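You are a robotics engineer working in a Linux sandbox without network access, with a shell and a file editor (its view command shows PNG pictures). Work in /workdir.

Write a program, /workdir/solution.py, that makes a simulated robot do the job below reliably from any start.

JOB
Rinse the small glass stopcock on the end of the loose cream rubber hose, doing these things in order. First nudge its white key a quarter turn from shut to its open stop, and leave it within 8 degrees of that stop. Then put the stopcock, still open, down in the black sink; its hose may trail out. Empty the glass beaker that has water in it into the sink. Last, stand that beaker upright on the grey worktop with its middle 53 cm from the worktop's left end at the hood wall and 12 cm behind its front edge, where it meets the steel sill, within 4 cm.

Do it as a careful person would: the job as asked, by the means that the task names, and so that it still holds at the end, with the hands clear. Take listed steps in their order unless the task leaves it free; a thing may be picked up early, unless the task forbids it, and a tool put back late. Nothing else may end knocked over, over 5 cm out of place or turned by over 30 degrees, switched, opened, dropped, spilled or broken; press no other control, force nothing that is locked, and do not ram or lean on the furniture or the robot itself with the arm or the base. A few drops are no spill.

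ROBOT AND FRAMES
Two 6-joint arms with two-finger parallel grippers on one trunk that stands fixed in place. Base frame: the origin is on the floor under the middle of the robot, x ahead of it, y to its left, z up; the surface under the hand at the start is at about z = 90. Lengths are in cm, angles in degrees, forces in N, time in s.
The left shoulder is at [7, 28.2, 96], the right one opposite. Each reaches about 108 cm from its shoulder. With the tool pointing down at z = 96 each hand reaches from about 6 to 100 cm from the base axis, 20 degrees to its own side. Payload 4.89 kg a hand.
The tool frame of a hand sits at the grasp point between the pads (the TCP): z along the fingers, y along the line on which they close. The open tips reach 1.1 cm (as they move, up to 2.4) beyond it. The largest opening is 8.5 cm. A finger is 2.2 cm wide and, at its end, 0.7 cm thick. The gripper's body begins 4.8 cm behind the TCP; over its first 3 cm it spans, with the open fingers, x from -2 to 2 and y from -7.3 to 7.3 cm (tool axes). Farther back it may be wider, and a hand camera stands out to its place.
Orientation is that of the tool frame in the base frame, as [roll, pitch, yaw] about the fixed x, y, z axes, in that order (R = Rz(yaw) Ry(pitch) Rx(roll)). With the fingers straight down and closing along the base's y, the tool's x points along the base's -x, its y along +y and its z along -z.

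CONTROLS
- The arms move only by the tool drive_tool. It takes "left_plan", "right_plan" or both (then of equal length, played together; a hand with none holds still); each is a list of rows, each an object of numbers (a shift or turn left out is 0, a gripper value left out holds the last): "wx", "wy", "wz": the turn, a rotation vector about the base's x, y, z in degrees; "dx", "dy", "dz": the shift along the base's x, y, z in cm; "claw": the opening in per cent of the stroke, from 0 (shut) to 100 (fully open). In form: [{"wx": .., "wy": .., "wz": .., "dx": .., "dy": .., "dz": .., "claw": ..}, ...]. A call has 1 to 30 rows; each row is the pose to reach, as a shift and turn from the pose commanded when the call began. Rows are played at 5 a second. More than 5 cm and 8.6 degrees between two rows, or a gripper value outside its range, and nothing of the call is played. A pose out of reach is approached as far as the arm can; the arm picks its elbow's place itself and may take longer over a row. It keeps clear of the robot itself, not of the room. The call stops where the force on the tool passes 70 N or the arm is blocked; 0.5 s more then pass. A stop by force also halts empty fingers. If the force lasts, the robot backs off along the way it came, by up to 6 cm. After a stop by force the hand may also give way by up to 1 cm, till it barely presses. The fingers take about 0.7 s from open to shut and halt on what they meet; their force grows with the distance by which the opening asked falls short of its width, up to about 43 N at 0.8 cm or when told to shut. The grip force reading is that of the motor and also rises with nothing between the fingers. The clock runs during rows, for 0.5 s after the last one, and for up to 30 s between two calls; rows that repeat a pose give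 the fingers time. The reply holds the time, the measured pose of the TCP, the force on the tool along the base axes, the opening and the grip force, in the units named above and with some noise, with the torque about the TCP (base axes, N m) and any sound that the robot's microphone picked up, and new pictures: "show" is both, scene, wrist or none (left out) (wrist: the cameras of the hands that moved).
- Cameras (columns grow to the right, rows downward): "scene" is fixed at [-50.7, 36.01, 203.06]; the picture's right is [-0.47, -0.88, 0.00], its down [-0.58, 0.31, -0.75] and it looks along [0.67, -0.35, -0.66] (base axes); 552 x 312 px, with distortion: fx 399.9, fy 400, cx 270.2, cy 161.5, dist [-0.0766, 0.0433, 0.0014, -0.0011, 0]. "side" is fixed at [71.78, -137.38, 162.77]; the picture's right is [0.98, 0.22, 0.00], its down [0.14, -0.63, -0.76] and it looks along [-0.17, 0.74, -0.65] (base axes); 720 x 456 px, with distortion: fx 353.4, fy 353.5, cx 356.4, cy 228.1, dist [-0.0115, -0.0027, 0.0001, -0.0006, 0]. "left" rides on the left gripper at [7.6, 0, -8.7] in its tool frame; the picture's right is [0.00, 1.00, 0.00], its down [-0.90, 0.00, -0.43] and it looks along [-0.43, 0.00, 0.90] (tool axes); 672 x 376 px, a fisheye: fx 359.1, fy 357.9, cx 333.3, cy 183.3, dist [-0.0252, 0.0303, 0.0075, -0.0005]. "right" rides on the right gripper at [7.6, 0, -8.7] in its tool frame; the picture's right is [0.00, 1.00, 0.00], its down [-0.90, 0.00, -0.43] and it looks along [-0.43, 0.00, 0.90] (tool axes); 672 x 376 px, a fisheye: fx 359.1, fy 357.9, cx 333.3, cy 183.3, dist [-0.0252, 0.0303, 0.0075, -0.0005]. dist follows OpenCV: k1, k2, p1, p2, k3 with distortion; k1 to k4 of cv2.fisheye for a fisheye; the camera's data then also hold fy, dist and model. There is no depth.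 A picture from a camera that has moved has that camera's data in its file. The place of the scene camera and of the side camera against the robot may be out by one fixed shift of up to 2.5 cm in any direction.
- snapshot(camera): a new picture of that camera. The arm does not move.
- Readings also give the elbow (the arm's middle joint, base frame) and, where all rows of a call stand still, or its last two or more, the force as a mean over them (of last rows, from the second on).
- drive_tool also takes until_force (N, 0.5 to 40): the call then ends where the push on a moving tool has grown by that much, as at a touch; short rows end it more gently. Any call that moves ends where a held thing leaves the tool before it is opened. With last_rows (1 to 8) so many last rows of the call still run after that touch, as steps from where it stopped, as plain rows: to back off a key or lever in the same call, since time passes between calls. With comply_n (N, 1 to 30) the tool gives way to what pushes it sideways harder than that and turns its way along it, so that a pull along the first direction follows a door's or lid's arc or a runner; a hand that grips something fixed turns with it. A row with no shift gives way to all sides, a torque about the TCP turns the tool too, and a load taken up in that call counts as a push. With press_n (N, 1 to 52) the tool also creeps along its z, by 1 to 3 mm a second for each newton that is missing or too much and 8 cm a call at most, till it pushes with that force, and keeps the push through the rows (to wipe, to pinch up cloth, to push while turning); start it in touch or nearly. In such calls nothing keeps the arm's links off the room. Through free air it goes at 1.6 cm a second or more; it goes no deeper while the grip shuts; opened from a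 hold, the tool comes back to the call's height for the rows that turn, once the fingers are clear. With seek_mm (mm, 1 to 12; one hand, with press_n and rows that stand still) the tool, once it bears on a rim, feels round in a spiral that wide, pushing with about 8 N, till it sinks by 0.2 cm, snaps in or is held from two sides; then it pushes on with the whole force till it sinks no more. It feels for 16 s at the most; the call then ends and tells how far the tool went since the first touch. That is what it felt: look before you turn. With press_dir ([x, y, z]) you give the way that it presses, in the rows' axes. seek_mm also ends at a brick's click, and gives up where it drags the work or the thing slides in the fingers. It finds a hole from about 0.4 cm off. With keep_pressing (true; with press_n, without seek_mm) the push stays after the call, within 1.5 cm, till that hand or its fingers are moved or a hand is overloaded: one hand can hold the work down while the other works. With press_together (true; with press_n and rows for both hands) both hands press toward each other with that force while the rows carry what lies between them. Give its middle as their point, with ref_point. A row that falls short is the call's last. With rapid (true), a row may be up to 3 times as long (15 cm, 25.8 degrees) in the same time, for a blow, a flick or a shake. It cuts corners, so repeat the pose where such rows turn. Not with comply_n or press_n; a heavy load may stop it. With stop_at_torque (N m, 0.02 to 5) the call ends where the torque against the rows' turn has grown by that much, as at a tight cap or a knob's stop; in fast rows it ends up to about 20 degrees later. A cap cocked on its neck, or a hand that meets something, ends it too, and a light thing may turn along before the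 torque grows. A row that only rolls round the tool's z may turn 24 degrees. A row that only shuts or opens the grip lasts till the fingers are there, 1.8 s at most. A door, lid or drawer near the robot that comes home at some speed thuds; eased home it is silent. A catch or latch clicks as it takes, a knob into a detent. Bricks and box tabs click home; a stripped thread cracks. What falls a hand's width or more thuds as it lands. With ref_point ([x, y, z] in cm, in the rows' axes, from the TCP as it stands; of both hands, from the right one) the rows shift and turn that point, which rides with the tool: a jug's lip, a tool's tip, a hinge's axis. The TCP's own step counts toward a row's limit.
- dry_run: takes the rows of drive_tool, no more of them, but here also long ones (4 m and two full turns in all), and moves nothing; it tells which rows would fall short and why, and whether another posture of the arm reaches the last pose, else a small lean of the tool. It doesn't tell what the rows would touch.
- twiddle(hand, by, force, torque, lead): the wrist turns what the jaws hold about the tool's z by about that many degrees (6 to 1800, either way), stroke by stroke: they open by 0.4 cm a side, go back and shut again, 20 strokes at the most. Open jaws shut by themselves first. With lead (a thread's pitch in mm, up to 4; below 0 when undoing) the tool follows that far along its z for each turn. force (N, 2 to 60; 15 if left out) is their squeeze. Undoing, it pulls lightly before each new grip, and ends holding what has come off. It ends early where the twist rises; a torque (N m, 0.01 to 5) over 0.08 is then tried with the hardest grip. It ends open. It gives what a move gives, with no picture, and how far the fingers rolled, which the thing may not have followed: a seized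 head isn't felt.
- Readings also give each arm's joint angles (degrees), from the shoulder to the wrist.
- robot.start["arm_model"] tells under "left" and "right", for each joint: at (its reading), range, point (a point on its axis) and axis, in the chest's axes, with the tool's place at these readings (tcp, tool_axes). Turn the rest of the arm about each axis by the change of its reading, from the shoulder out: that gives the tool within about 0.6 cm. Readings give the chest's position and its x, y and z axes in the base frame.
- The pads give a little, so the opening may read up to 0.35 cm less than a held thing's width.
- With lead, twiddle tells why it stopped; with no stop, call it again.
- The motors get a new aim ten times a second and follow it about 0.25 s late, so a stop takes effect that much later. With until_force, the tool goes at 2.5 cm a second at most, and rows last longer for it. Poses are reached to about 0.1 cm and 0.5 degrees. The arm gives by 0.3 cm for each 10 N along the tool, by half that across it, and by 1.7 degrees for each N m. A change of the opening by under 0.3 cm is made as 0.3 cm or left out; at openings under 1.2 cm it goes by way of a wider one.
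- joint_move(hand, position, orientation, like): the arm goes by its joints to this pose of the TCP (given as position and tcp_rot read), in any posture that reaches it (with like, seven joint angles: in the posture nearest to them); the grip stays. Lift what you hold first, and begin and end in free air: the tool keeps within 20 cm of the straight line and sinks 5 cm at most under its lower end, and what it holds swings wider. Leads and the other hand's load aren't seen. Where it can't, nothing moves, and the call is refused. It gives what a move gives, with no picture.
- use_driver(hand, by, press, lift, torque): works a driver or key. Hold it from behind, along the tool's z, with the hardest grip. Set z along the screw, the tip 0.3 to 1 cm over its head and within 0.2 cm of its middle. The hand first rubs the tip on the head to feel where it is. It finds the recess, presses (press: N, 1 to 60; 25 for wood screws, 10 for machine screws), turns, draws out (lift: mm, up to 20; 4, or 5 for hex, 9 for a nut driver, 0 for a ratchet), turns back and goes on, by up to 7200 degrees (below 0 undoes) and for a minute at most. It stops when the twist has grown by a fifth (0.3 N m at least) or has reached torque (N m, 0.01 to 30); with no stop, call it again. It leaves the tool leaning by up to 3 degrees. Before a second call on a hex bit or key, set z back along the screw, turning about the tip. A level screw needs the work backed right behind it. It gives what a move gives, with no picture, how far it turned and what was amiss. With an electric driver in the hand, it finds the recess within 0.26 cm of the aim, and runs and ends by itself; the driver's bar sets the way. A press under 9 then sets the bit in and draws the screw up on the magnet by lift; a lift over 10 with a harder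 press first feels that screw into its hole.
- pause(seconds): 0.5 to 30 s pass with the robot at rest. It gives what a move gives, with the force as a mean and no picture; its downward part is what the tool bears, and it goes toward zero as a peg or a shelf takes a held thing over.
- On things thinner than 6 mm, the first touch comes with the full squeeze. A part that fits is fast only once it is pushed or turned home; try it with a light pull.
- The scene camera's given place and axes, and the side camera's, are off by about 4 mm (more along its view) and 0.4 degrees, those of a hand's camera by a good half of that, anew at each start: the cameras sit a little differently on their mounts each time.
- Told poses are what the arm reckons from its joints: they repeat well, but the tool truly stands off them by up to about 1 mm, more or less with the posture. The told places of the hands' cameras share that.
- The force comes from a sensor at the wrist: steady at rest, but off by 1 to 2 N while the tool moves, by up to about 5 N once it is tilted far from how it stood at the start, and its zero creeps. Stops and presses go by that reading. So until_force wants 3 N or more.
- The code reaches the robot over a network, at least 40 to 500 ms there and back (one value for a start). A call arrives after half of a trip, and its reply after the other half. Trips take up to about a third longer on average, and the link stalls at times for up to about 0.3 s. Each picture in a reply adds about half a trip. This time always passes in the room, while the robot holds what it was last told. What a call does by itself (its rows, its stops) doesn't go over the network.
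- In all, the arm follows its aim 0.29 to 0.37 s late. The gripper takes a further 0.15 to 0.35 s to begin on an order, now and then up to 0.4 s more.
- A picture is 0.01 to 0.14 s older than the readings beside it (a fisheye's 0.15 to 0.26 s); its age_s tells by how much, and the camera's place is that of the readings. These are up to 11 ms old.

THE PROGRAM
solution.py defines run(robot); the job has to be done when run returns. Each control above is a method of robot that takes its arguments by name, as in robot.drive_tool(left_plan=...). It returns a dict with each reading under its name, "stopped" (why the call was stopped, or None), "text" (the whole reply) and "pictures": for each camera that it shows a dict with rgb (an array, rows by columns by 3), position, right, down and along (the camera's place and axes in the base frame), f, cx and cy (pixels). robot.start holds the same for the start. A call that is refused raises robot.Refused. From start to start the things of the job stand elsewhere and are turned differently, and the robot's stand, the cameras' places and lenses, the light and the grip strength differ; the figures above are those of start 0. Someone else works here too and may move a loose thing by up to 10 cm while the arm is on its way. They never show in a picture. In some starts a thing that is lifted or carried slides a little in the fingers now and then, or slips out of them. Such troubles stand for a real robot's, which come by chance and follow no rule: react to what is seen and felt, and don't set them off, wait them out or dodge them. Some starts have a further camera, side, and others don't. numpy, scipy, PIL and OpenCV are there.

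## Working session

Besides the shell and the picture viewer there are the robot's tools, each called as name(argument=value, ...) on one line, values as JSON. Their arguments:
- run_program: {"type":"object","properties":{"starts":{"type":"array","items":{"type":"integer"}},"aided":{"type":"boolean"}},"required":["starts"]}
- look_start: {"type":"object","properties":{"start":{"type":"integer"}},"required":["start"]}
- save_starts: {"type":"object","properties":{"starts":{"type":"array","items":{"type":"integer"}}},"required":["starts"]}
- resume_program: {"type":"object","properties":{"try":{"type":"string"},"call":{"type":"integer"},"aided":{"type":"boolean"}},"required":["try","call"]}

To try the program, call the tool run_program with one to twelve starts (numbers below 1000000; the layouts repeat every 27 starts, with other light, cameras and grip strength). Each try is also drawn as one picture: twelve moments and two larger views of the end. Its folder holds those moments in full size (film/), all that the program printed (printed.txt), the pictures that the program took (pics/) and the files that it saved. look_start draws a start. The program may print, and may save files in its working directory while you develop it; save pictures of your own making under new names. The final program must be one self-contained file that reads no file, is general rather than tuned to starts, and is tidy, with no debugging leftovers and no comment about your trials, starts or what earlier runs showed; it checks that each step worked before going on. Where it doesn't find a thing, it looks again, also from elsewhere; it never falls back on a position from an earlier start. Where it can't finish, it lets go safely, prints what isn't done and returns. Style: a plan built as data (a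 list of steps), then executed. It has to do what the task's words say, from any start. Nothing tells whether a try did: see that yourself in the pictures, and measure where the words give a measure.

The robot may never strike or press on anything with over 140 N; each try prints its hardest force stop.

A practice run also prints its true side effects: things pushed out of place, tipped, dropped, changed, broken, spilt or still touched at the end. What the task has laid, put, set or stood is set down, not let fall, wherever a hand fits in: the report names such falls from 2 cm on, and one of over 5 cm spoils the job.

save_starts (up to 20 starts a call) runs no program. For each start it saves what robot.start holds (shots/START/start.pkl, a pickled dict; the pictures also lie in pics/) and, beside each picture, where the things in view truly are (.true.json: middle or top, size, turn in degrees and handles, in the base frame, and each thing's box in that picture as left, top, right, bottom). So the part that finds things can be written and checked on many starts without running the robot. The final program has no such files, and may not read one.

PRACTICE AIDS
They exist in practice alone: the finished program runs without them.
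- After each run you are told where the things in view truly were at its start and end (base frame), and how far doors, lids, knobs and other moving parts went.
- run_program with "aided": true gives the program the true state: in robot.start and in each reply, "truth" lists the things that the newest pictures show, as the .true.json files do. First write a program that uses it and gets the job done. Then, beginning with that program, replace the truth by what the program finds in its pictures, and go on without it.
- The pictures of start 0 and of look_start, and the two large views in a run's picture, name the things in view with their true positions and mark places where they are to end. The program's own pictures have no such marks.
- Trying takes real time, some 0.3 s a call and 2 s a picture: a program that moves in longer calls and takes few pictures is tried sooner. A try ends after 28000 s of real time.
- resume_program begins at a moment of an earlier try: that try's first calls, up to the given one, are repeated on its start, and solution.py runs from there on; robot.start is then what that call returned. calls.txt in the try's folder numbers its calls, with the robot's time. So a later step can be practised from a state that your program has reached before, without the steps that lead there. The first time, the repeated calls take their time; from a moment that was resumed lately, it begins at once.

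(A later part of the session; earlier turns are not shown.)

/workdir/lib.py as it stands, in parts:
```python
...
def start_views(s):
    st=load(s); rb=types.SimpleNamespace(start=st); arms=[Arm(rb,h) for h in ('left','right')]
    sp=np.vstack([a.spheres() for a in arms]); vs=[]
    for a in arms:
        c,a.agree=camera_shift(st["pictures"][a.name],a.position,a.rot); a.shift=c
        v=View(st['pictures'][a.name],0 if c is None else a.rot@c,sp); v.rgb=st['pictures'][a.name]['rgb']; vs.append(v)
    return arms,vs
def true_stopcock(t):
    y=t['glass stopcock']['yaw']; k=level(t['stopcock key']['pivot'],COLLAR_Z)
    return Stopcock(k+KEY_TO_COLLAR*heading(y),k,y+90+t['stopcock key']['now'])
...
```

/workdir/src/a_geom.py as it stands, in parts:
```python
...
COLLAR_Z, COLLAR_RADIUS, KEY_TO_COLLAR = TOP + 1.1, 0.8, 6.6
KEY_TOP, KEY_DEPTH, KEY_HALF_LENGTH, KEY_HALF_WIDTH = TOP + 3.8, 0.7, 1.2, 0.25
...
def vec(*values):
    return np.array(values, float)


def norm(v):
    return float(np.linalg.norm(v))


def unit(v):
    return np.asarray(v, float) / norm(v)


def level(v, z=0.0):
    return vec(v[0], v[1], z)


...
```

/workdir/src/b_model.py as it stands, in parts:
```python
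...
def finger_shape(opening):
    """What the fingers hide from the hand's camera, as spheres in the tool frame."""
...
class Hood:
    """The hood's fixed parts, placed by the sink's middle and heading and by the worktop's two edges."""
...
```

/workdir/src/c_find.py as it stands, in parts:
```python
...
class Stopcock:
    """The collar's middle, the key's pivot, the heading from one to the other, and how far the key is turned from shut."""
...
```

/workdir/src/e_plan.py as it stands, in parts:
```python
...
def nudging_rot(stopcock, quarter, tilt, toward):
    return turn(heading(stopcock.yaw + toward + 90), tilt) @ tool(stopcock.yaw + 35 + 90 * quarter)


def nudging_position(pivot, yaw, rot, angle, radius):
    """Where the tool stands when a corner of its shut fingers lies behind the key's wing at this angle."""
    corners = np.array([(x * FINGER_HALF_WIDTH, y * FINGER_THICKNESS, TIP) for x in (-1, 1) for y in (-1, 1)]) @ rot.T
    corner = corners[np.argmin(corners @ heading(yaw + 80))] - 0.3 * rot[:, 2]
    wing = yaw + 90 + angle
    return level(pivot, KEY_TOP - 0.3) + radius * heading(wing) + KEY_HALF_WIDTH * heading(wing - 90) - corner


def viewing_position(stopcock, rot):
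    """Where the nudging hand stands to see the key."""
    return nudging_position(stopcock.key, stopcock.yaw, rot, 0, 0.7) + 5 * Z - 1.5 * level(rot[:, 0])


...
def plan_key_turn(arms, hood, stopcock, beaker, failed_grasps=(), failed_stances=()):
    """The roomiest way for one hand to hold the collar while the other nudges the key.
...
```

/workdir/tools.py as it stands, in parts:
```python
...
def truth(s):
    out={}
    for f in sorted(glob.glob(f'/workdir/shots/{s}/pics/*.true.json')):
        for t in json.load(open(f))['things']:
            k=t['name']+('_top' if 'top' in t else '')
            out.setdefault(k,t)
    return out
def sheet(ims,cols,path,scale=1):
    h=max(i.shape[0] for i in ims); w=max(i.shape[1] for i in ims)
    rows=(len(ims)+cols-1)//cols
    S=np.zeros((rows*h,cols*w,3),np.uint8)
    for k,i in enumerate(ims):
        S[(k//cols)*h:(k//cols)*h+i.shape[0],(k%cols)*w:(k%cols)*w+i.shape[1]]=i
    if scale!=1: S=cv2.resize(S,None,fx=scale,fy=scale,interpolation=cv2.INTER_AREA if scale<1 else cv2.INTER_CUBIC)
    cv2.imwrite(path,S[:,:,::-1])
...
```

run_program(starts=[270,271,272,273,274,275,276,277,278])

```text
start 270: the program ran to its end; ended at 367 s after 169 calls; force stops 0; side effects: none; picture: runs/015_start270/film.png
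truly, at the start (base frame, cm): stopcock key middle [48.4, -0.2, 93.0], turned to 0.0 degrees (shut 0.0, open 90.0); glass stopcock middle [50.3, 2.6, 91.1], turned 55.0 degrees; cup sink top [68.0, 38.0, 75.7], turned -90.0 degrees; tall beaker middle [55.1, 15.7, 95.6], turned 105.0 degrees; cup sink middle [68.0, 38.0, 80.7], turned -90.0 degrees; hood worktop front top [47.5, -50.0, 90.0], turned -90.0 degrees; tube cap middle [70.7, 2.8, 100.3], turned -90.0 degrees; tube cap middle [69.7, 7.1, 100.3], turned -90.0 degrees; spare hose middle [66.1, -4.7, 92.8]; stirring rod middle [63.3, 5.0, 90.3], turned -94.0 degrees; assay tube middle [70.7, 2.8, 95.5], turned -90.0 degrees; assay tube middle [69.7, 7.1, 95.5], turned -90.0 degrees; small rack middle [72.0, 2.0, 92.6], turned -77.0 degrees; evaporating basin middle [71.0, -13.0, 91.8], turned -90.0 degrees; sponge middle [71.0, 20.5, 91.6]
truly, at the end (base frame, cm): stopcock key middle [64.9, 44.4, 78.4], turned to 90.0 degrees (shut 0.0, open 90.0); glass stopcock middle [64.0, 40.8, 77.2], turned -81.0 degrees; cup sink top [68.0, 38.0, 75.7], turned -90.0 degrees; tall beaker middle [47.1, 0.3, 95.6], turned 104.0 degrees; cup sink middle [68.0, 38.0, 80.7], turned -90.0 degrees; hood worktop front top [47.5, -50.0, 90.0], turned -90.0 degrees; hood light switch middle [25.2, 58.0, 130.1], turned to 11.0 degrees (shut -11.0, open 11.0); tube cap middle [71.8, 2.2, 100.3], turned -81.0 degrees; tube cap middle [70.1, 6.3, 100.3], turned -80.0 degrees; hood fan switch middle [25.2, 58.0, 115.1], turned to 11.0 degrees (shut -11.0, open 11.0); stirring rod middle [63.7, 5.0, 90.4], turned -94.0 degrees; spare hose middle [53.9, 39.6, 87.7]; evaporating basin middle [71.0, -13.0, 91.8], turned -90.0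 degrees; assay tube middle [71.8, 2.2, 95.5], turned -81.0 degrees; assay tube middle [70.1, 6.2, 95.5], turned -80.0 degrees; sponge middle [71.0, 20.5, 91.6]
truly, parts that move: stopcock key turns from 0 (shut) to 90 (open) degrees: 0 at the start, 0 to 90 on the way, 90 at the end; hood fan switch turns from -11 (shut) to 11 (open) degrees: 11 at the start, 11 to 11 on the way, 11 at the end; battery balance tare key slides from 0 (shut) to 2 (open) mm: -0 at the start, -0 to -0 on the way, -0 at the end; water tap lever turns from 0 (shut) to 80 (open) degrees: 0 at the start, 0 to 0 on the way, 0 at the end; hood light switch turns from -11 (shut) to 11 (open) degrees: 11 at the start, 11 to 11 on the way, 11 at the end
Could not yet nudge the key to its open stop: it does not stand at the stop.
Could not yet nudge the key to its open stop: the key is not in sight.
Could not yet nudge the key to its open stop: the key is not in sight.
Done.

start 271: the program ran to its end; ended at 220 s after 101 calls; force stops 0; side effects: none; picture: runs/015_start271/film.png
truly, at the start (base frame, cm): stopcock key middle [60.0, -11.3, 93.0], turned to 0.0 degrees (shut 0.0, open 90.0); glass stopcock middle [59.8, -7.9, 91.1], turned 93.0 degrees; cup sink top [73.0, 33.0, 75.7], turned -90.0 degrees; tall beaker middle [58.1, 11.3, 95.6], turned 69.0 degrees; cup sink middle [73.0, 33.0, 80.7], turned -90.0 degrees; hood worktop front top [52.5, -55.0, 90.0], turned -90.0 degrees; hood fan switch middle [30.2, 53.0, 115.1], turned to 11.0 degrees (shut -11.0, open 11.0); hood light switch middle [30.2, 53.0, 130.1], turned to 11.0 degrees (shut -11.0, open 11.0); spare hose middle [44.6, 7.0, 89.7]
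truly, at the end (base frame, cm): stopcock key middle [71.1, 24.3, 78.7], turned to 90.0 degrees (shut 0.0, open 90.0); glass stopcock middle [71.2, 27.9, 77.2], turned 69.0 degrees; cup sink top [73.0, 33.0, 75.7], turned -90.0 degrees; tall beaker middle [52.4, -5.2, 95.6], turned 69.0 degrees; cup sink middle [73.0, 33.0, 80.7], turned -90.0 degrees; hood worktop front top [52.5, -55.0, 90.0], turned -90.0 degrees; tube cap middle [75.7, -2.2, 100.3], turned -90.0 degrees; tube cap middle [74.7, 2.1, 100.3], turned -90.0 degrees; hood light switch middle [30.2, 53.0, 130.1], turned to 11.0 degrees (shut -11.0, open 11.0); stirring rod middle [68.3, 0.0, 90.3], turned -94.0 degrees; hood fan switch middle [30.2, 53.0, 115.1], turned to 11.0 degrees (shut -11.0, open 11.0); assay tube middle [75.7, -2.2, 95.5], turned -90.0 degrees; evaporating basin middle [76.0, -18.0, 91.8], turned -90.0 degrees; assay tube middle [74.7, 2.1, 95.5], turned -90.0 degrees; sponge middle [76.0, 15.5, 91.6]; small rack middle [77.0, -3.0, 92.6], turned -77.0 degrees
truly, parts that move: stopcock key turns from 0 (shut) to 90 (open) degrees: 0 at the start, 0 to 90 on the way, 90 at the end; hood fan switch turns from -11 (shut) to 11 (open) degrees: 11 at the start, 11 to 11 on the way, 11 at the end; hood light switch turns from -11 (shut) to 11 (open) degrees: 11 at the start, 11 to 11 on the way, 11 at the end; battery balance tare key slides from 0 (shut) to 2 (open) mm: -0 at the start, -0 to -0 on the way, -0 at the end; mixer cup slides from 0 (shut) to 4 (open) mm: -0 at the start, -0 to -0 on the way, -0 at the end; water tap lever turns from 0 (shut) to 80 (open) degrees: 0 at the start, 0 to 0 on the way, 0 at the end
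Done.

start 272: the program ran to its end; ended at 230 s after 107 calls; force stops 0; side effects: none; picture: runs/015_start272/film.png
truly, at the start (base frame, cm): stopcock key middle [46.5, -5.6, 93.0], turned to 0.0 degrees (shut 0.0, open 90.0); glass stopcock middle [43.2, -5.0, 91.1], turned 171.0 degrees; cup sink top [68.0, 38.0, 75.7], turned -90.0 degrees; tall beaker middle [52.3, 14.7, 95.6], turned -170.0 degrees; cup sink middle [68.0, 38.0, 80.7], turned -90.0 degrees; hood worktop front top [47.5, -50.0, 90.0], turned -90.0 degrees; tube cap middle [69.7, 7.1, 100.3], turned -90.0 degrees; tube cap middle [70.7, 2.8, 100.3], turned -90.0 degrees; sponge middle [71.0, 20.5, 91.6]; spare hose middle [18.5, 2.6, 88.9]; assay tube middle [69.7, 7.1, 95.5], turned -90.0 degrees; stirring rod middle [63.3, 5.0, 90.3], turned -94.0 degrees; assay tube middle [70.7, 2.8, 95.5], turned -90.0 degrees
truly, at the end (base frame, cm): stopcock key middle [74.5, 37.5, 78.7], turned to 90.0 degrees (shut 0.0, open 90.0); glass stopcock middle [70.8, 38.6, 78.8], turned 163.0 degrees; cup sink top [68.0, 38.0, 75.7], turned -90.0 degrees; tall beaker middle [46.7, -0.2, 95.6], turned -171.0 degrees; cup sink middle [68.0, 38.0, 80.7], turned -90.0 degrees; hood worktop front top [47.5, -50.0, 90.0], turned -90.0 degrees; tube cap middle [69.7, 7.1, 100.3], turned -90.0 degrees; tube cap middle [70.7, 2.8, 100.3], turned -90.0 degrees; hood light switch middle [25.2, 58.0, 130.1], turned to 11.0 degrees (shut -11.0, open 11.0); hood fan switch middle [25.2, 58.0, 115.1], turned to 11.0 degrees (shut -11.0, open 11.0); stirring rod middle [63.3, 5.0, 90.3], turned -94.0 degrees; spare hose middle [50.6, 47.4, 91.1]; assay tube middle [70.7, 2.8, 95.5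], turned -90.0 degrees; assay tube middle [69.7, 7.1, 95.5], turned -90.0 degrees; evaporating basin middle [71.0, -13.0, 91.8], turned -90.0 degrees; sponge middle [71.0, 20.5, 91.6]
truly, parts that move: stopcock key turns from 0 (shut) to 90 (open) degrees: 0 at the start, 0 to 90 on the way, 90 at the end; hood fan switch turns from -11 (shut) to 11 (open) degrees: 11 at the start, 11 to 11 on the way, 11 at the end; battery balance tare key slides from 0 (shut) to 2 (open) mm: -0 at the start, -0 to -0 on the way, -0 at the end; water tap lever turns from 0 (shut) to 80 (open) degrees: 0 at the start, 0 to 0 on the way, 0 at the end; hood light switch turns from -11 (shut) to 11 (open) degrees: 11 at the start, 11 to 11 on the way, 11 at the end
Done.

start 273: the program ran to its end; ended at 257 s after 129 calls; force stops 0; side effects: none; picture: runs/015_start273/film.png
truly, at the start (base frame, cm): stopcock key middle [40.8, -16.8, 93.0], turned to 0.0 degrees (shut 0.0, open 90.0); glass stopcock middle [43.5, -18.8, 91.1], turned -37.0 degrees; cup sink top [73.0, 38.0, 75.7], turned -90.0 degrees; tall beaker middle [59.0, 16.9, 95.6], turned 84.0 degrees; cup sink middle [73.0, 38.0, 80.7], turned -90.0 degrees; hood worktop front top [52.5, -50.0, 90.0], turned -90.0 degrees; hood fan switch middle [30.2, 58.0, 115.1], turned to 11.0 degrees (shut -11.0, open 11.0); tube cap middle [75.7, 2.8, 100.3], turned -90.0 degrees; hood light switch middle [30.2, 58.0, 130.1], turned to 11.0 degrees (shut -11.0, open 11.0); tube cap middle [74.7, 7.1, 100.3], turned -90.0 degrees; stirring rod middle [68.3, 5.0, 90.3], turned -94.0 degrees; assay tube middle [75.7, 2.8, 95.5], turned -90.0 degrees; assay tube middle [74.7, 7.1, 95.5], turned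 -90.0 degrees; evaporating basin middle [76.0, -13.0, 91.8], turned -90.0 degrees; small rack middle [77.0, 2.0, 92.6], turned -77.0 degrees; sponge middle [76.0, 20.5, 91.6]
truly, at the end (base frame, cm): glass stopcock middle [80.5, 39.5, 78.6], turned -175.0 degrees; cup sink top [73.0, 38.0, 75.7], turned -90.0 degrees; tall beaker middle [51.6, -0.8, 95.6], turned 85.0 degrees; cup sink middle [73.0, 38.0, 80.7], turned -90.0 degrees; hood worktop front top [52.5, -50.0, 90.0], turned -90.0 degrees; tube cap middle [74.7, 7.1, 100.3], turned -90.0 degrees; tube cap middle [75.7, 2.8, 100.3], turned -90.0 degrees; hood light switch middle [30.2, 58.0, 130.1], turned to 11.0 degrees (shut -11.0, open 11.0); hood fan switch middle [30.2, 58.0, 115.1], turned to 11.0 degrees (shut -11.0, open 11.0); stirring rod middle [68.3, 5.0, 90.3], turned -94.0 degrees; assay tube middle [75.7, 2.8, 95.5], turned -90.0 degrees; evaporating basin middle [76.0, -13.0, 91.8], turned -90.0 degrees; assay tube middle [74.7, 7.1, 95.5], turned -90.0 degrees; sponge middle [76.0, 20.5, 91.6]; spare hose middle [58.7, 47.1, 89.6]; small rack middle [77.0, 2.0, 92.6], turned -77.0 degrees
truly, parts that move: stopcock key turns from 0 (shut) to 90 (open) degrees: 0 at the start, 0 to 90 on the way, 90 at the end; hood fan switch turns from -11 (shut) to 11 (open) degrees: 11 at the start, 11 to 11 on the way, 11 at the end; hood light switch turns from -11 (shut) to 11 (open) degrees: 11 at the start, 11 to 11 on the way, 11 at the end; top drawer slides from 0 (shut) to 380 (open) mm: 0 at the start, 0 to 0 on the way, 0 at the end; battery balance tare key slides from 0 (shut) to 2 (open) mm: -0 at the start, -0 to -0 on the way, -0 at the end; water tap lever turns from 0 (shut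) to 80 (open) degrees: 0 at the start, 0 to 0 on the way, 0 at the end
Could not yet put the stopcock down in the sink: stopped in row 7 (left hand): the held thing left the tool; the commanded pose is now the measured one.
Done.

start 274: the program ran to its end; ended at 218 s after 103 calls; force stops 0; side effects: none; picture: runs/015_start274/film.png
truly, at the start (base frame, cm): stopcock key middle [39.9, -3.8, 93.0], turned to 0.0 degrees (shut 0.0, open 90.0); glass stopcock middle [43.0, -2.5, 91.1], turned 22.0 degrees; cup sink top [63.0, 38.0, 75.7], turned -90.0 degrees; tall beaker middle [43.6, 13.5, 95.6], turned 123.0 degrees; cup sink middle [63.0, 38.0, 80.7], turned -90.0 degrees; hood worktop front top [42.5, -50.0, 90.0], turned -90.0 degrees; tube cap middle [65.7, 2.8, 100.3], turned -90.0 degrees; spare hose middle [58.1, -15.4, 91.7]; assay tube middle [65.7, 2.8, 95.5], turned -90.0 degrees; evaporating basin middle [66.0, -13.0, 91.8], turned -90.0 degrees; assay tube middle [64.7, 7.1, 95.5], turned -90.0 degrees; stirring rod middle [58.3, 5.0, 90.3], turned -94.0 degrees; small rack middle [67.0, 2.0, 92.6], turned -77.0 degrees; medium beaker middle [63.0, -37.0, 94.8], turned -62.0 degrees; weighing boat middle [77.0, -18.5, 90.5], turned -105.0 degrees; measuring cylinder middle [83.0, -25.0, 102.5], turned -90.0 degrees
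truly, at the end (base frame, cm): stopcock key middle [62.3, 45.8, 78.9], turned to 90.0 degrees (shut 0.0, open 90.0); glass stopcock middle [60.4, 42.4, 78.9], turned -106.0 degrees; cup sink top [63.0, 38.0, 75.7], turned -90.0 degrees; tall beaker middle [42.1, -0.3, 95.6], turned 135.0 degrees; cup sink middle [63.0, 38.0, 80.7], turned -90.0 degrees; hood worktop front top [42.5, -50.0, 90.0], turned -90.0 degrees; tube cap middle [65.7, 2.8, 100.3], turned -90.0 degrees; spare hose middle [43.2, 39.9, 89.9]; tube cap middle [64.7, 7.1, 100.3], turned -90.0 degrees; stirring rod middle [58.3, 5.0, 90.3], turned -94.0 degrees; evaporating basin middle [66.0, -13.0, 91.8], turned -90.0 degrees; assay tube middle [65.7, 2.8, 95.5], turned -90.0 degrees; assay tube middle [64.7, 7.1, 95.5], turned -90.0 degrees; sponge middle [66.0, 20.5, 91.6]; small rack middle [67.0, 2.0, 92.6], turned -77.0 degrees; medium beaker middle [63.0, -37.0, 94.8], turned -62.0 degrees
truly, parts that move: stopcock key turns from 0 (shut) to 90 (open) degrees: 0 at the start, 0 to 90 on the way, 90 at the end; battery balance tare key slides from 0 (shut) to 2 (open) mm: -0 at the start, -0 to -0 on the way, -0 at the end; hood light switch turns from -11 (shut) to 11 (open) degrees: 11 at the start, 11 to 11 on the way, 11 at the end; hood fan switch turns from -11 (shut) to 11 (open) degrees: 11 at the start, 11 to 11 on the way, 11 at the end; water tap lever turns from 0 (shut) to 80 (open) degrees: 0 at the start, 0 to 0 on the way, 0 at the end
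Done.

start 275: the program ran to its end; ended at 258 s after 117 calls; force stops 0; side effects: none; picture: runs/015_start275/film.png
truly, at the start (base frame, cm): stopcock key middle [57.2, -3.1, 93.0], turned to 0.0 degrees (shut 0.0, open 90.0); glass stopcock middle [57.6, -6.5, 91.1], turned -82.0 degrees; cup sink top [68.0, 38.0, 75.7], turned -90.0 degrees; tall beaker middle [55.6, 13.9, 95.6], turned 108.0 degrees; cup sink middle [68.0, 38.0, 80.7], turned -90.0 degrees; hood worktop front top [47.5, -50.0, 90.0], turned -90.0 degrees; tube cap middle [70.7, 2.8, 100.3], turned -90.0 degrees; tube cap middle [69.7, 7.1, 100.3], turned -90.0 degrees; stirring rod middle [63.3, 5.0, 90.3], turned -94.0 degrees; assay tube middle [70.7, 2.8, 95.5], turned -90.0 degrees; assay tube middle [69.7, 7.1, 95.5], turned -90.0 degrees; hood fan switch middle [25.2, 58.0, 115.1], turned to 11.0 degrees (shut -11.0, open 11.0); evaporating basin middle [71.0, -13.0, 91.8], turned -90.0 degrees; small rack middle [72.0, 2.0, 92.6], turned -77.0 degrees; spare hose middle [57.0, -32.4, 91.6]; sponge middle [71.0, 20.5, 91.6]
truly, at the end (base frame, cm): glass stopcock middle [73.8, 38.6, 78.6], turned 172.0 degrees; cup sink top [68.0, 38.0, 75.7], turned -90.0 degrees; tall beaker middle [46.9, -0.1, 95.6], turned 118.0 degrees; cup sink middle [68.0, 38.0, 80.7], turned -90.0 degrees; hood worktop front top [47.5, -50.0, 90.0], turned -90.0 degrees; tube cap middle [69.7, 7.1, 100.3], turned -90.0 degrees; tube cap middle [70.7, 2.8, 100.3], turned -90.0 degrees; hood light switch middle [25.2, 58.0, 130.1], turned to 11.0 degrees (shut -11.0, open 11.0); hood fan switch middle [25.2, 58.0, 115.1], turned to 11.0 degrees (shut -11.0, open 11.0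); stirring rod middle [63.3, 5.0, 90.3], turned -94.0 degrees; spare hose middle [52.3, 45.4, 90.4]; assay tube middle [70.7, 2.8, 95.5], turned -90.0 degrees; evaporating basin middle [71.0, -13.0, 91.8], turned -90.0 degrees; assay tube middle [69.7, 7.1, 95.5], turned -90.0 degrees; sponge middle [71.0, 20.5, 91.6]; small rack middle [72.0, 2.0, 92.6], turned -77.0 degrees
truly, parts that move: stopcock key turns from 0 (shut) to 90 (open) degrees: 0 at the start, 0 to 90 on the way, 90 at the end; hood fan switch turns from -11 (shut) to 11 (open) degrees: 11 at the start, 11 to 11 on the way, 11 at the end; battery balance tare key slides from 0 (shut) to 2 (open) mm: -0 at the start, -0 to -0 on the way, -0 at the end; water tap lever turns from 0 (shut) to 80 (open) degrees: 0 at the start, 0 to 0 on the way, 0 at the end; hood light switch turns from -11 (shut) to 11 (open) degrees: 11 at the start, 11 to 11 on the way, 11 at the end
Could not yet put the stopcock down in the sink: stopped in row 7 (left hand): the held thing left the tool; the commanded pose is now the measured one.
Done.

start 276: the program ran to its end; ended at 227 s after 103 calls; force stops 0; side effects: none; picture: runs/015_start276/film.png
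truly, at the start (base frame, cm): stopcock key middle [50.6, -17.2, 93.0], turned to 0.0 degrees (shut 0.0, open 90.0); glass stopcock middle [50.6, -20.6, 91.1], turned -90.0 degrees; cup sink top [63.0, 38.0, 75.7], turned -90.0 degrees; tall beaker middle [45.9, 11.2, 95.6], turned -129.0 degrees; cup sink middle [63.0, 38.0, 80.7], turned -90.0 degrees; hood worktop front top [42.5, -50.0, 90.0], turned -90.0 degrees; tube cap middle [65.7, 2.8, 100.3], turned -90.0 degrees; evaporating basin middle [66.0, -13.0, 91.8], turned -90.0 degrees; tube cap middle [64.7, 7.1, 100.3], turned -90.0 degrees; assay tube middle [65.7, 2.8, 95.5], turned -90.0 degrees; assay tube middle [64.7, 7.1, 95.5], turned -90.0 degrees; sponge middle [66.0, 20.5, 91.6]; medium beaker middle [63.0, -37.0, 94.8], turned -62.0 degrees; small rack middle [67.0, 2.0, 92.6], turned -77.0 degrees; stirring rod middle [58.3, 5.0, 90.3], turned -94.0 degrees; weighing boat middle [77.0, -18.5, 90.5], turned -105.0 degrees
truly, at the end (base frame, cm): stopcock key middle [68.7, 36.8, 78.8], turned to 90.0 degrees (shut 0.0, open 90.0); glass stopcock middle [65.3, 38.6, 79.2], turned 162.0 degrees; cup sink top [63.0, 38.0, 75.7], turned -90.0 degrees; tall beaker middle [42.0, 0.3, 95.6], turned -117.0 degrees; cup sink middle [63.0, 38.0, 80.7], turned -90.0 degrees; hood worktop front top [42.5, -50.0, 90.0], turned -90.0 degrees; tube cap middle [65.7, 2.8, 100.3], turned -90.0 degrees; tube cap middle [64.7, 7.1, 100.3], turned -90.0 degrees; stirring rod middle [58.3, 5.0, 90.3], turned -94.0 degrees; hood light switch middle [20.2, 58.0, 130.1], turned to 11.0 degrees (shut -11.0, open 11.0); spare hose middle [44.0, 44.4, 90.0]; assay tube middle [65.7, 2.8, 95.5], turned -90.0 degrees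; evaporating basin middle [66.0, -13.0, 91.8], turned -90.0 degrees; assay tube middle [64.7, 7.1, 95.5], turned -90.0 degrees; sponge middle [66.0, 20.5, 91.6]; small rack middle [67.0, 2.0, 92.6], turned -77.0 degrees
truly, parts that move: stopcock key turns from 0 (shut) to 90 (open) degrees: 0 at the start, 0 to 90 on the way, 90 at the end; hood light switch turns from -11 (shut) to 11 (open) degrees: 11 at the start, 11 to 11 on the way, 11 at the end; hood fan switch turns from -11 (shut) to 11 (open) degrees: 11 at the start, 11 to 11 on the way, 11 at the end; water tap lever turns from 0 (shut) to 80 (open) degrees: 0 at the start, 0 to 0 on the way, 0 at the end
Done.

start 277: the program ran to its end; ended at 236 s after 121 calls; force stops 0; side effects: none; picture: runs/015_start277/film.png
truly, at the start (base frame, cm): stopcock key middle [57.3, 7.7, 93.0], turned to 0.0 degrees (shut 0.0, open 90.0); glass stopcock middle [53.9, 7.4, 91.1], turned -175.0 degrees; cup sink top [68.0, 43.0, 75.7], turned -90.0 degrees; tall beaker middle [49.0, 18.3, 95.6], turned 61.0 degrees; cup sink middle [68.0, 43.0, 80.7], turned -90.0 degrees; hood worktop front top [47.5, -45.0, 90.0], turned -90.0 degrees; tube cap middle [70.7, 7.8, 100.3], turned -90.0 degrees; tube cap middle [69.7, 12.1, 100.3], turned -90.0 degrees; assay tube middle [70.7, 7.8, 95.5], turned -90.0 degrees; stirring rod middle [63.3, 10.0, 90.3], turned -94.0 degrees; evaporating basin middle [71.0, -8.0, 91.8], turned -90.0 degrees; assay tube middle [69.7, 12.1, 95.5], turned -90.0 degrees; spare hose middle [28.2, 9.3, 89.2]; small rack middle [72.0, 7.0, 92.6], turned -77.0 degrees; medium beaker middle [68.0, -32.0, 94.8], turned -62.0 degrees; sponge middle [71.0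, 25.5, 91.6]
truly, at the end (base frame, cm): glass stopcock middle [74.5, 45.1, 78.4], turned 174.0 degrees; cup sink top [68.0, 43.0, 75.7], turned -90.0 degrees; tall beaker middle [47.3, 4.9, 95.6], turned 62.0 degrees; cup sink middle [68.0, 43.0, 80.7], turned -90.0 degrees; hood worktop front top [47.5, -45.0, 90.0], turned -90.0 degrees; tube cap middle [70.7, 7.8, 100.3], turned -90.0 degrees; tube cap middle [69.7, 12.1, 100.3], turned -90.0 degrees; hood light switch middle [25.2, 63.0, 130.1], turned to 11.0 degrees (shut -11.0, open 11.0); stirring rod middle [63.3, 10.0, 90.3], turned -94.0 degrees; hood fan switch middle [25.2, 63.0, 115.1], turned to 11.0 degrees (shut -11.0, open 11.0); assay tube middle [70.7, 7.8, 95.5], turned -90.0 degrees; spare hose middle [52.6, 50.3, 89.9]; evaporating basin middle [71.0, -8.0, 91.8], turned -90.0 degrees; assay tube middle [69.7, 12.1, 95.5], turned -90.0 degrees; sponge middle [71.0, 25.5, 91.6]; small rack middle [72.0, 7.0, 92.6], turned -77.0 degrees
truly, parts that move: stopcock key turns from 0 (shut) to 90 (open) degrees: 0 at the start, 0 to 90 on the way, 90 at the end; hood fan switch turns from -11 (shut) to 11 (open) degrees: 11 at the start, 11 to 11 on the way, 11 at the end; battery balance tare key slides from 0 (shut) to 2 (open) mm: -0 at the start, -0 to -0 on the way, -0 at the end; water tap lever turns from 0 (shut) to 80 (open) degrees: 0 at the start, 0 to 0 on the way, 0 at the end; hood light switch turns from -11 (shut) to 11 (open) degrees: 11 at the start, 11 to 11 on the way, 11 at the end
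Could not yet nudge the key to its open stop: the stopcock has moved.
Done.

start 278: the program ran to its end; ended at 222 s after 102 calls; force stops 0; side effects: none; picture: runs/015_start278/film.png
truly, at the start (base frame, cm): stopcock key middle [54.5, -12.5, 93.0], turned to 0.0 degrees (shut 0.0, open 90.0); glass stopcock middle [57.6, -13.8, 91.1], turned -23.0 degrees; cup sink top [73.0, 33.0, 75.7], turned -90.0 degrees; tall beaker middle [59.0, 8.7, 95.6], turned -38.0 degrees; cup sink middle [73.0, 33.0, 80.7], turned -90.0 degrees; hood worktop front top [52.5, -55.0, 90.0], turned -90.0 degrees; tube cap middle [75.7, -2.2, 100.3], turned -90.0 degrees; tube cap middle [74.7, 2.1, 100.3], turned -90.0 degrees; assay tube middle [75.7, -2.2, 95.5], turned -90.0 degrees; evaporating basin middle [76.0, -18.0, 91.8], turned -90.0 degrees; stirring rod middle [68.3, 0.0, 90.3], turned -94.0 degrees; spare hose middle [67.9, -35.8, 92.0]; assay tube middle [74.7, 2.1, 95.5], turned -90.0 degrees; small rack middle [77.0, -3.0, 92.6], turned -77.0 degrees; medium beaker middle [73.0, -42.0, 94.8], turned -62.0 degrees; weighing boat middle [87.0, -23.5, 90.5], turned -105.0 degrees
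truly, at the end (base frame, cm): glass stopcock middle [74.9, 37.1, 79.9], turned -138.0 degrees; cup sink top [73.0, 33.0, 75.7], turned -90.0 degrees; tall beaker middle [51.6, -5.6, 95.6], turned -25.0 degrees; cup sink middle [73.0, 33.0, 80.7], turned -90.0 degrees; hood worktop front top [52.5, -55.0, 90.0], turned -90.0 degrees; tube cap middle [75.7, -2.2, 100.3], turned -90.0 degrees; tube cap middle [74.7, 2.1, 100.3], turned -90.0 degrees; hood light switch middle [30.2, 53.0, 130.1], turned to 11.0 degrees (shut -11.0, open 11.0); spare hose middle [54.4, 41.2, 91.3]; stirring rod middle [68.3, 0.0, 90.3], turned -94.0 degrees; hood fan switch middle [30.2, 53.0, 115.1], turned to 11.0 degrees (shut -11.0, open 11.0); assay tube middle [75.7, -2.2, 95.5], turned -90.0 degrees; evaporating basin middle [76.0, -18.0, 91.8], turned -90.0 degrees; assay tube middle [74.7, 2.1, 95.5], turned -90.0 degrees; sponge middle [76.0, 15.5, 91.6]; small rack middle [77.0, -3.0, 92.6], turned -77.0 degrees
truly, parts that move: stopcock key turns from 0 (shut) to 90 (open) degrees: 0 at the start, 0 to 90 on the way, 90 at the end; hood fan switch turns from -11 (shut) to 11 (open) degrees: 11 at the start, 11 to 11 on the way, 11 at the end; battery balance tare key slides from 0 (shut) to 2 (open) mm: -0 at the start, -0 to -0 on the way, -0 at the end; water tap lever turns from 0 (shut) to 80 (open) degrees: 0 at the start, 0 to 0 on the way, 0 at the end; hood light switch turns from -11 (shut) to 11 (open) degrees: 11 at the start, 11 to 11 on the way, 11 at the end
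Done.
```

```bash
cd /workdir && ls runs/015_start270 runs/015_start270/pics | tr '\n' ' ' | sed 's/[0-9a-z_]*\.json //g'; echo; head -c 1500 runs/015_start270/calls.txt; echo; grep -n -i "left the tool" runs/015_start27[35]/calls.txt | cut -c1-300
```

```text
runs/015_start270: calls.txt film film.png pics printed.txt solution.py  runs/015_start270/pics: 000_left.png 000_right.png 000_scene.png 000_side.png 003_left.png 007_right.png 010_left.png 016_left.png 020_left.png 027_right.png 036_left.png 040_left.png 043_left.png 051_right.png 062_left.png 065_left.png 073_right.png 084_right.png 096_left.png 099_left.png 112_left.png 115_left.png 121_right.png 128_left.png 133_left.png 136_left.png 160_left.png 165_left.png 168_right.png 171_right.png 174_right.png 200_right.png 202_left.png 
1 1.8 s drive_tool
2 3.0 s pause
3 3.2 s snapshot
4 5.8 s drive_tool
5 7.0 s pause
6 7.2 s snapshot
7 9.4 s drive_tool
8 10.6 s pause
9 10.8 s snapshot
10 15.0 s drive_tool
11 20.0 s drive_tool
12 21.2 s pause
13 21.4 s snapshot
14 24.0 s drive_tool
15 25.2 s pause
16 25.4 s snapshot
17 28.6 s drive_tool
18 30.0 s drive_tool
19 35.4 s drive_tool
20 37.4 s drive_tool
21 38.6 s pause
22 38.8 s snapshot
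23 44.4 s drive_tool
24 46.5 s drive_tool
25 47.9 s drive_tool
26 50.6 s drive_tool
27 52.6 s drive_tool
28 53.8 s pause
29 54.0 s snapshot
30 55.9 s drive_tool
31 57.1 s pause
32 57.3 s snapshot
33 59.5 s drive_tool
34 60.8 s pause
35 61.0 s snapshot
36 64.1 s drive_tool
37 65.5 s drive_tool
38 70.8 s drive_tool
39 73.0 s drive_tool
40 74.2 s pause
41 74.5 s snapshot
42 76.6 s drive_tool
43 78.0 s drive_tool
44 80.7 s drive_tool
45 86.2 s drive_tool
46 88.6 s drive_tool
47 90.5 s drive_tool
48 91.7 s pause
49 91.9 s snapshot
50 94.2 s drive_tool
51 95.4 s pause
52 95.6 s snapshot
53 98.7 s drive_tool
54 100.2 s drive_tool
55 105.4 s drive_tool
56 107.8 s drive_tool
57 109.0 s pause
58 109.2 s snapshot
59 110.8 s drive_tool
60 113.0 s drive_tool
61 116.7 s drive_tool
62 119.5 s drive_tool
63 120.6 s drive_tool
64 121.6 s drive_tool
65 122.7 s drive_tool
66 123.9 s pause
67 124.1 s snapshot
68 126.3 s drive_tool
69 128.0 s drive_tool
70 130.6 s drive_tool
71 140.6 s drive_tool
72 142.9 s drive_tool
73 148.1 s drive_tool
74 150.4 s drive_tool
75 151.6 s pause
76 151.8 s snapshot
77
```

```bash
cd /workdir && python - <<'E'
from tools import *
ims=[]
for n in '016_left 020_left 027_right 036_left 040_left 051_right 073_right 084_right 096_left'.split():
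    im=cv2.imread(f'runs/015_start270/pics/{n}.png')[:,:,::-1].copy(); cv2.putText(im,n,(5,20),0,.7,(255,0,0),2); ims.append(im)
sheet(ims,3,'v/a.png',.8)
E
```

```text
(no output)
```

View /workdir/v/a.png

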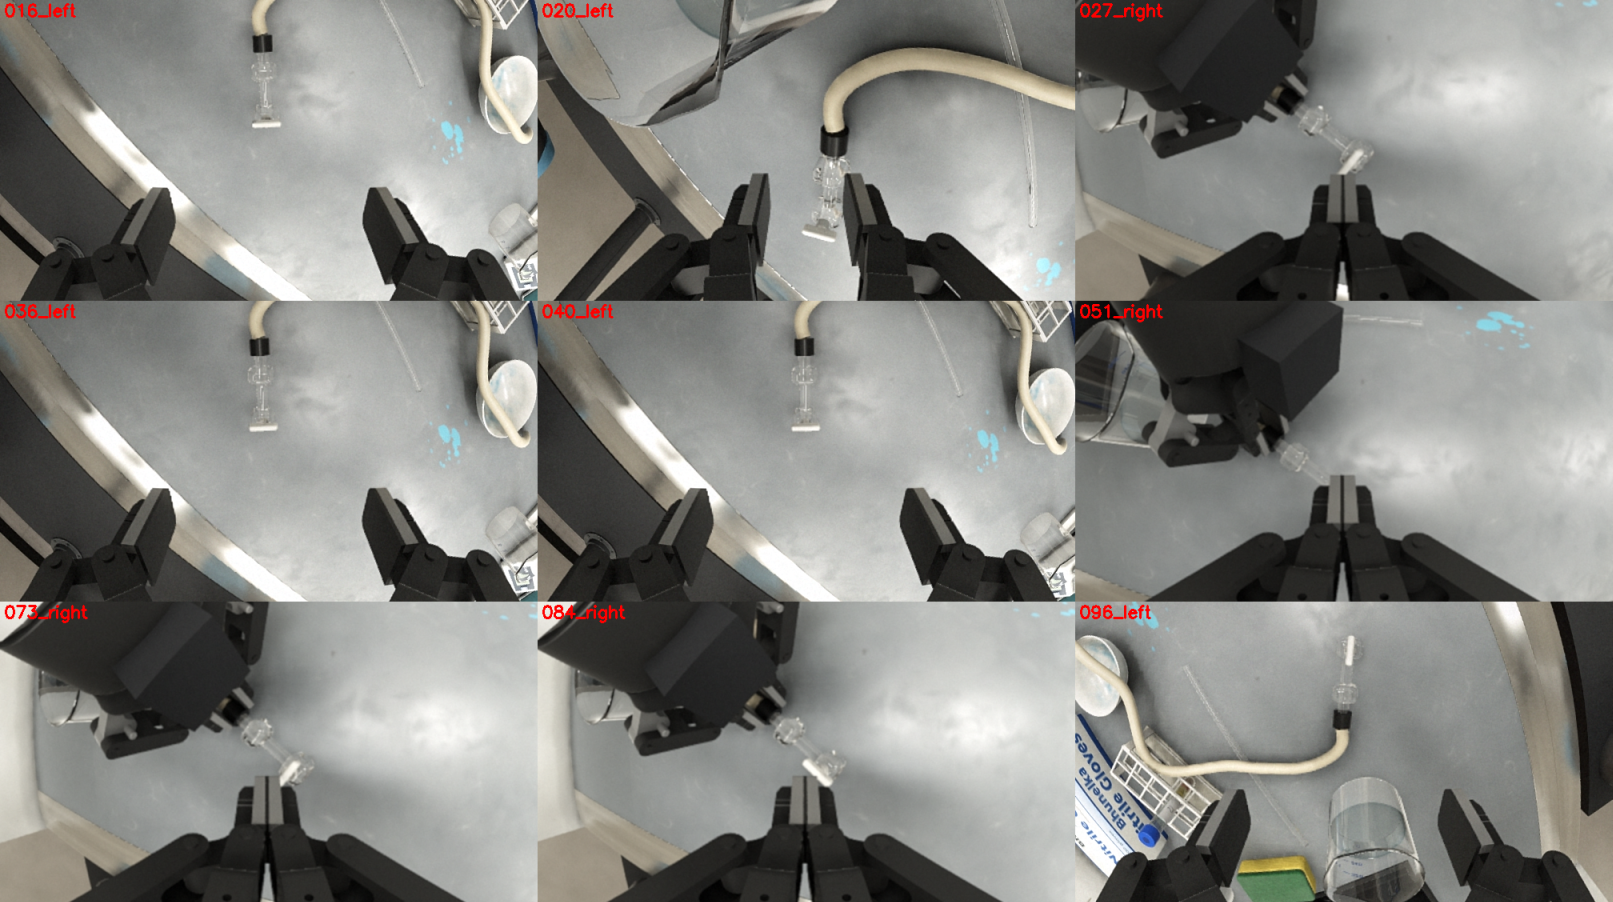

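```bash
cd /workdir && python - <<'E'
from lib import *
sc=Stopcock(vec(-6.6,0,COLLAR_Z),vec(0,0,COLLAR_Z),90)
eye=vec(7.6,0,-8.7); F=finger_shape(0)
def margin(rot,pos):
    # least angular gap (as cm at key's distance) between key's disc and finger spheres
    k=rot.T@(level(sc.key,KEY_TOP-.3)-pos); d=norm(k-eye)
    a=[np.arccos(unit(k-eye)@unit(s[:3]-eye))-np.arcsin(s[3]/norm(s[:3]-eye)) for s in F]
    return k.round(1),round(min(a)*d,1)
for st in [(2,0,0),(2,10,0),(2,10,270),(2,10,90),(2,20,0),(2,30,0),(2,30,45),(2,30,-45),(2,20,180),(0,10,0),(1,10,0),(3,10,0),(0,30,0),(1,30,0),(3,30,0)]:
    rot=nudging_rot(sc,*st); p=viewing_position(sc,rot)
    p2=nudging_position(sc.key, sc.yaw, rot, 0, 0.7) -rot@vec(1.5,0,5)
    print(st,*margin(rot,p),'|',*margin(rot,p2))
for s in range(27):
    arms,vs=start_views(s); t=truth(s); T=true_stopcock(t); h=Hood(vec(*t['cup sink_top']['top']),0,33,15)
    r=plan_key_turn(arms,h,T,level(t['tall beaker']['centre'],90)); print(s,round(r[0],2),r[1].name,r[2],r[4],end='; ')
E
```

```text
(2, 0, 0) [-0.2  1.1  7.1] 0.9 | [-0.2  1.1  7.1] 0.9
(2, 10, 0) [0.5 1.6 6.9] 1.5 | [-0.2  1.1  7.1] 0.9
(2, 10, 270) [-0.7  1.9  7. ] 0.8 | [-0.2  1.1  7. ] 0.8
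(2, 10, 90) [0.3 0.4 7. ] 1.2 | [-0.2  1.1  7.2] 1.0
(2, 20, 0) [1.1 2.  6.5] 2.0 | [-0.2  1.1  7.2] 0.9
(2, 30, 0) [1.6 2.4 6. ] 2.5 | [-0.2  1.1  7.2] 1.0
(2, 30, 45) [2.  0.7 6.1] 2.3 | [-0.1  1.1  7.4] 1.1
(2, 30, -45) [0.2 3.5 6.2] 1.8 | [-0.2  1.1  6.9] 0.8
(2, 20, 180) [-1.7  0.1  7.1] -0.3 | [-0.2  1.1  7. ] 0.9
(0, 10, 0) [ 2.5 -1.7  7.3] 3.4 | [ 3.2 -1.1  7.1] 3.9
(1, 10, 0) [3.5 0.6 6.9] 4.0 | [3.  1.3 7.1] 3.8
(3, 10, 0) [-0.5 -0.6  7.2] 0.6 | [-0.  -1.3  7.1] 1.1
(0, 30, 0) [ 0.9 -2.8  7.1] 2.5 | [ 3.2 -1.1  7.2] 3.9
(1, 30, 0) [ 4.4 -0.6  6.2] 4.4 | [3.  1.3 7.2] 3.8
(3, 30, 0) [-1.6  0.9  6.9] -0.4 | [-0.  -1.3  7.2] 1.1
0 0.45 left (5, -20, False) (0, 30, 0); 1 1.3 left (15, 20, True) (2, 20, 45); 2 2.0 right (30, 0, False) (2, 10, 0); 3 2.0 right (30, 0, False) (2, 10, 0); 4 2.0 left (25, -10, False) (2, 10, 0); 5 2.0 right (30, 0, False) (2, 10, 0); 6 2.0 right (30, 0, False) (2, 10, 0); 7 1.56 left (40, 10, False) (1, 10, 0); 8 1.63 left (15, 20, True) (2, 20, 45); 9 2.0 left (30, 0, False) (2, 10, 0); 10 2.0 left (35, 0, False) (2, 20, 270); 11 2.0 left (30, 0, False) (2, 10, 0); 12 2.0 left (25, 10, False) (2, 10, 0); 13 1.63 left (15, 20, True) (2, 20, 45); 14 2.0 left (30, 0, False) (2, 10, 0); 15 1.4 right (15, -20, False) (3, 20, 0); 16 1.08 left (40, 0, True) (2, 10, 0); 17 1.95 right (30, 0, False) (2, 10, 315); 18 1.21 right (5, -10, False) (0, 30, 0); 19 0.64 left (10, -20, False) (3, 20, 0); 20 2.0 left (30, 0, False) (2, 10, 0); 21 2.0 right (30, 0, False) (2, 10, 0); 22 2.0 left (30, 0, False) (2, 10, 0); 23 2.0 left (30, 0, False) (2, 10, 315); 24 2.0 right (30, 0, False) (2, 10, 0); 25 1.19 left (20, -10, False) (2, 10, 0); 26 2.0 left (30, 0, False) (2, 10, 0); 
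```

```bash
cd /workdir && for s in 273 275 277; do ls runs/015_start$s/pics/*.png | xargs -n1 basename | tr '\n' ' ' | sed 's/.png//g'; echo; done; sed -n 33,62p runs/015_start273/calls.txt | tr '\n' ';'; echo;  sed -n 33,62p runs/015_start275/calls.txt | tr '\n' ';'
```

```text
000_left 000_right 000_scene 000_side 003_left 007_right 010_left 017_right 021_right 027_left 039_left 050_left 058_right 065_left 068_left 079_right 085_left 089_left 114_left 119_left 122_right 125_right 129_right 155_right 157_left 
000_left 000_right 000_scene 000_side 003_left 007_right 011_left 016_right 020_right 026_left 038_left 046_right 052_left 055_left 066_right 072_left 075_left 101_left 106_left 110_right 113_right 116_right 144_right 146_left 
000_left 000_right 000_scene 000_side 003_left 007_right 010_left 016_left 019_left 022_left 027_right 031_right 036_left 040_left 046_right 057_right 065_left 070_left 074_left 103_left 108_left 111_right 114_right 118_right 145_right 147_left 
33 51.1 s drive_tool;34 54.6 s drive_tool;35 58.0 s drive_tool;36 58.9 s drive_tool;37 59.9 s drive_tool;38 60.8 s drive_tool;39 61.9 s pause;40 62.0 s snapshot;41 66.0 s drive_tool;42 67.6 s drive_tool;43 70.1 s drive_tool;44 72.3 s drive_tool;45 73.4 s pause;46 73.5 s snapshot;47 80.3 s drive_tool;48 81.7 s drive_tool;49 85.3 s drive_tool;50 86.4 s pause;51 86.5 s snapshot;52 88.7 s drive_tool;53 89.8 s pause;54 89.9 s snapshot;55 92.9 s drive_tool;56 94.5 s drive_tool;57 96.5 s drive_tool;58 98.7 s drive_tool;59 102.2 s drive_tool;60 105.4 s drive_tool;61 106.5 s pause;62 106.6 s snapshot;
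33 59.4 s drive_tool;34 61.7 s drive_tool;35 63.0 s pause;36 63.3 s snapshot;37 69.8 s drive_tool;38 73.6 s drive_tool;39 74.9 s pause;40 75.2 s snapshot;41 77.9 s drive_tool;42 79.2 s pause;43 79.5 s snapshot;44 82.8 s drive_tool;45 84.5 s drive_tool;46 86.6 s drive_tool;47 88.9 s drive_tool;48 92.6 s drive_tool;49 96.0 s drive_tool;50 97.3 s pause;51 97.6 s snapshot;52 101.4 s drive_tool;53 105.7 s drive_tool;54 107.0 s pause;55 107.3 s snapshot;56 110.0 s drive_tool;57 111.3 s pause;58 111.6 s snapshot;59 114.8 s drive_tool;60 116.5 s drive_tool;61 118.9 s drive_tool;62 121.8 s drive_tool;
```

```bash
cd /workdir && python - <<'E'
from tools import *
ims=[]
for s,ns in ((273,'065_left 068_left 079_right 085_left'),(275,'052_left 055_left 066_right 072_left'),(277,'007_right 016_left 019_left 022_left')):
  for n in ns.split():
    im=cv2.imread(f'runs/015_start{s}/pics/{n}.png')[:,:,::-1].copy(); cv2.putText(im,f'{s} {n}',(5,20),0,.7,(255,0,0),2); ims.append(im)
sheet(ims,4,'v/a.png',.65)
E
```

```text
(no output)
```

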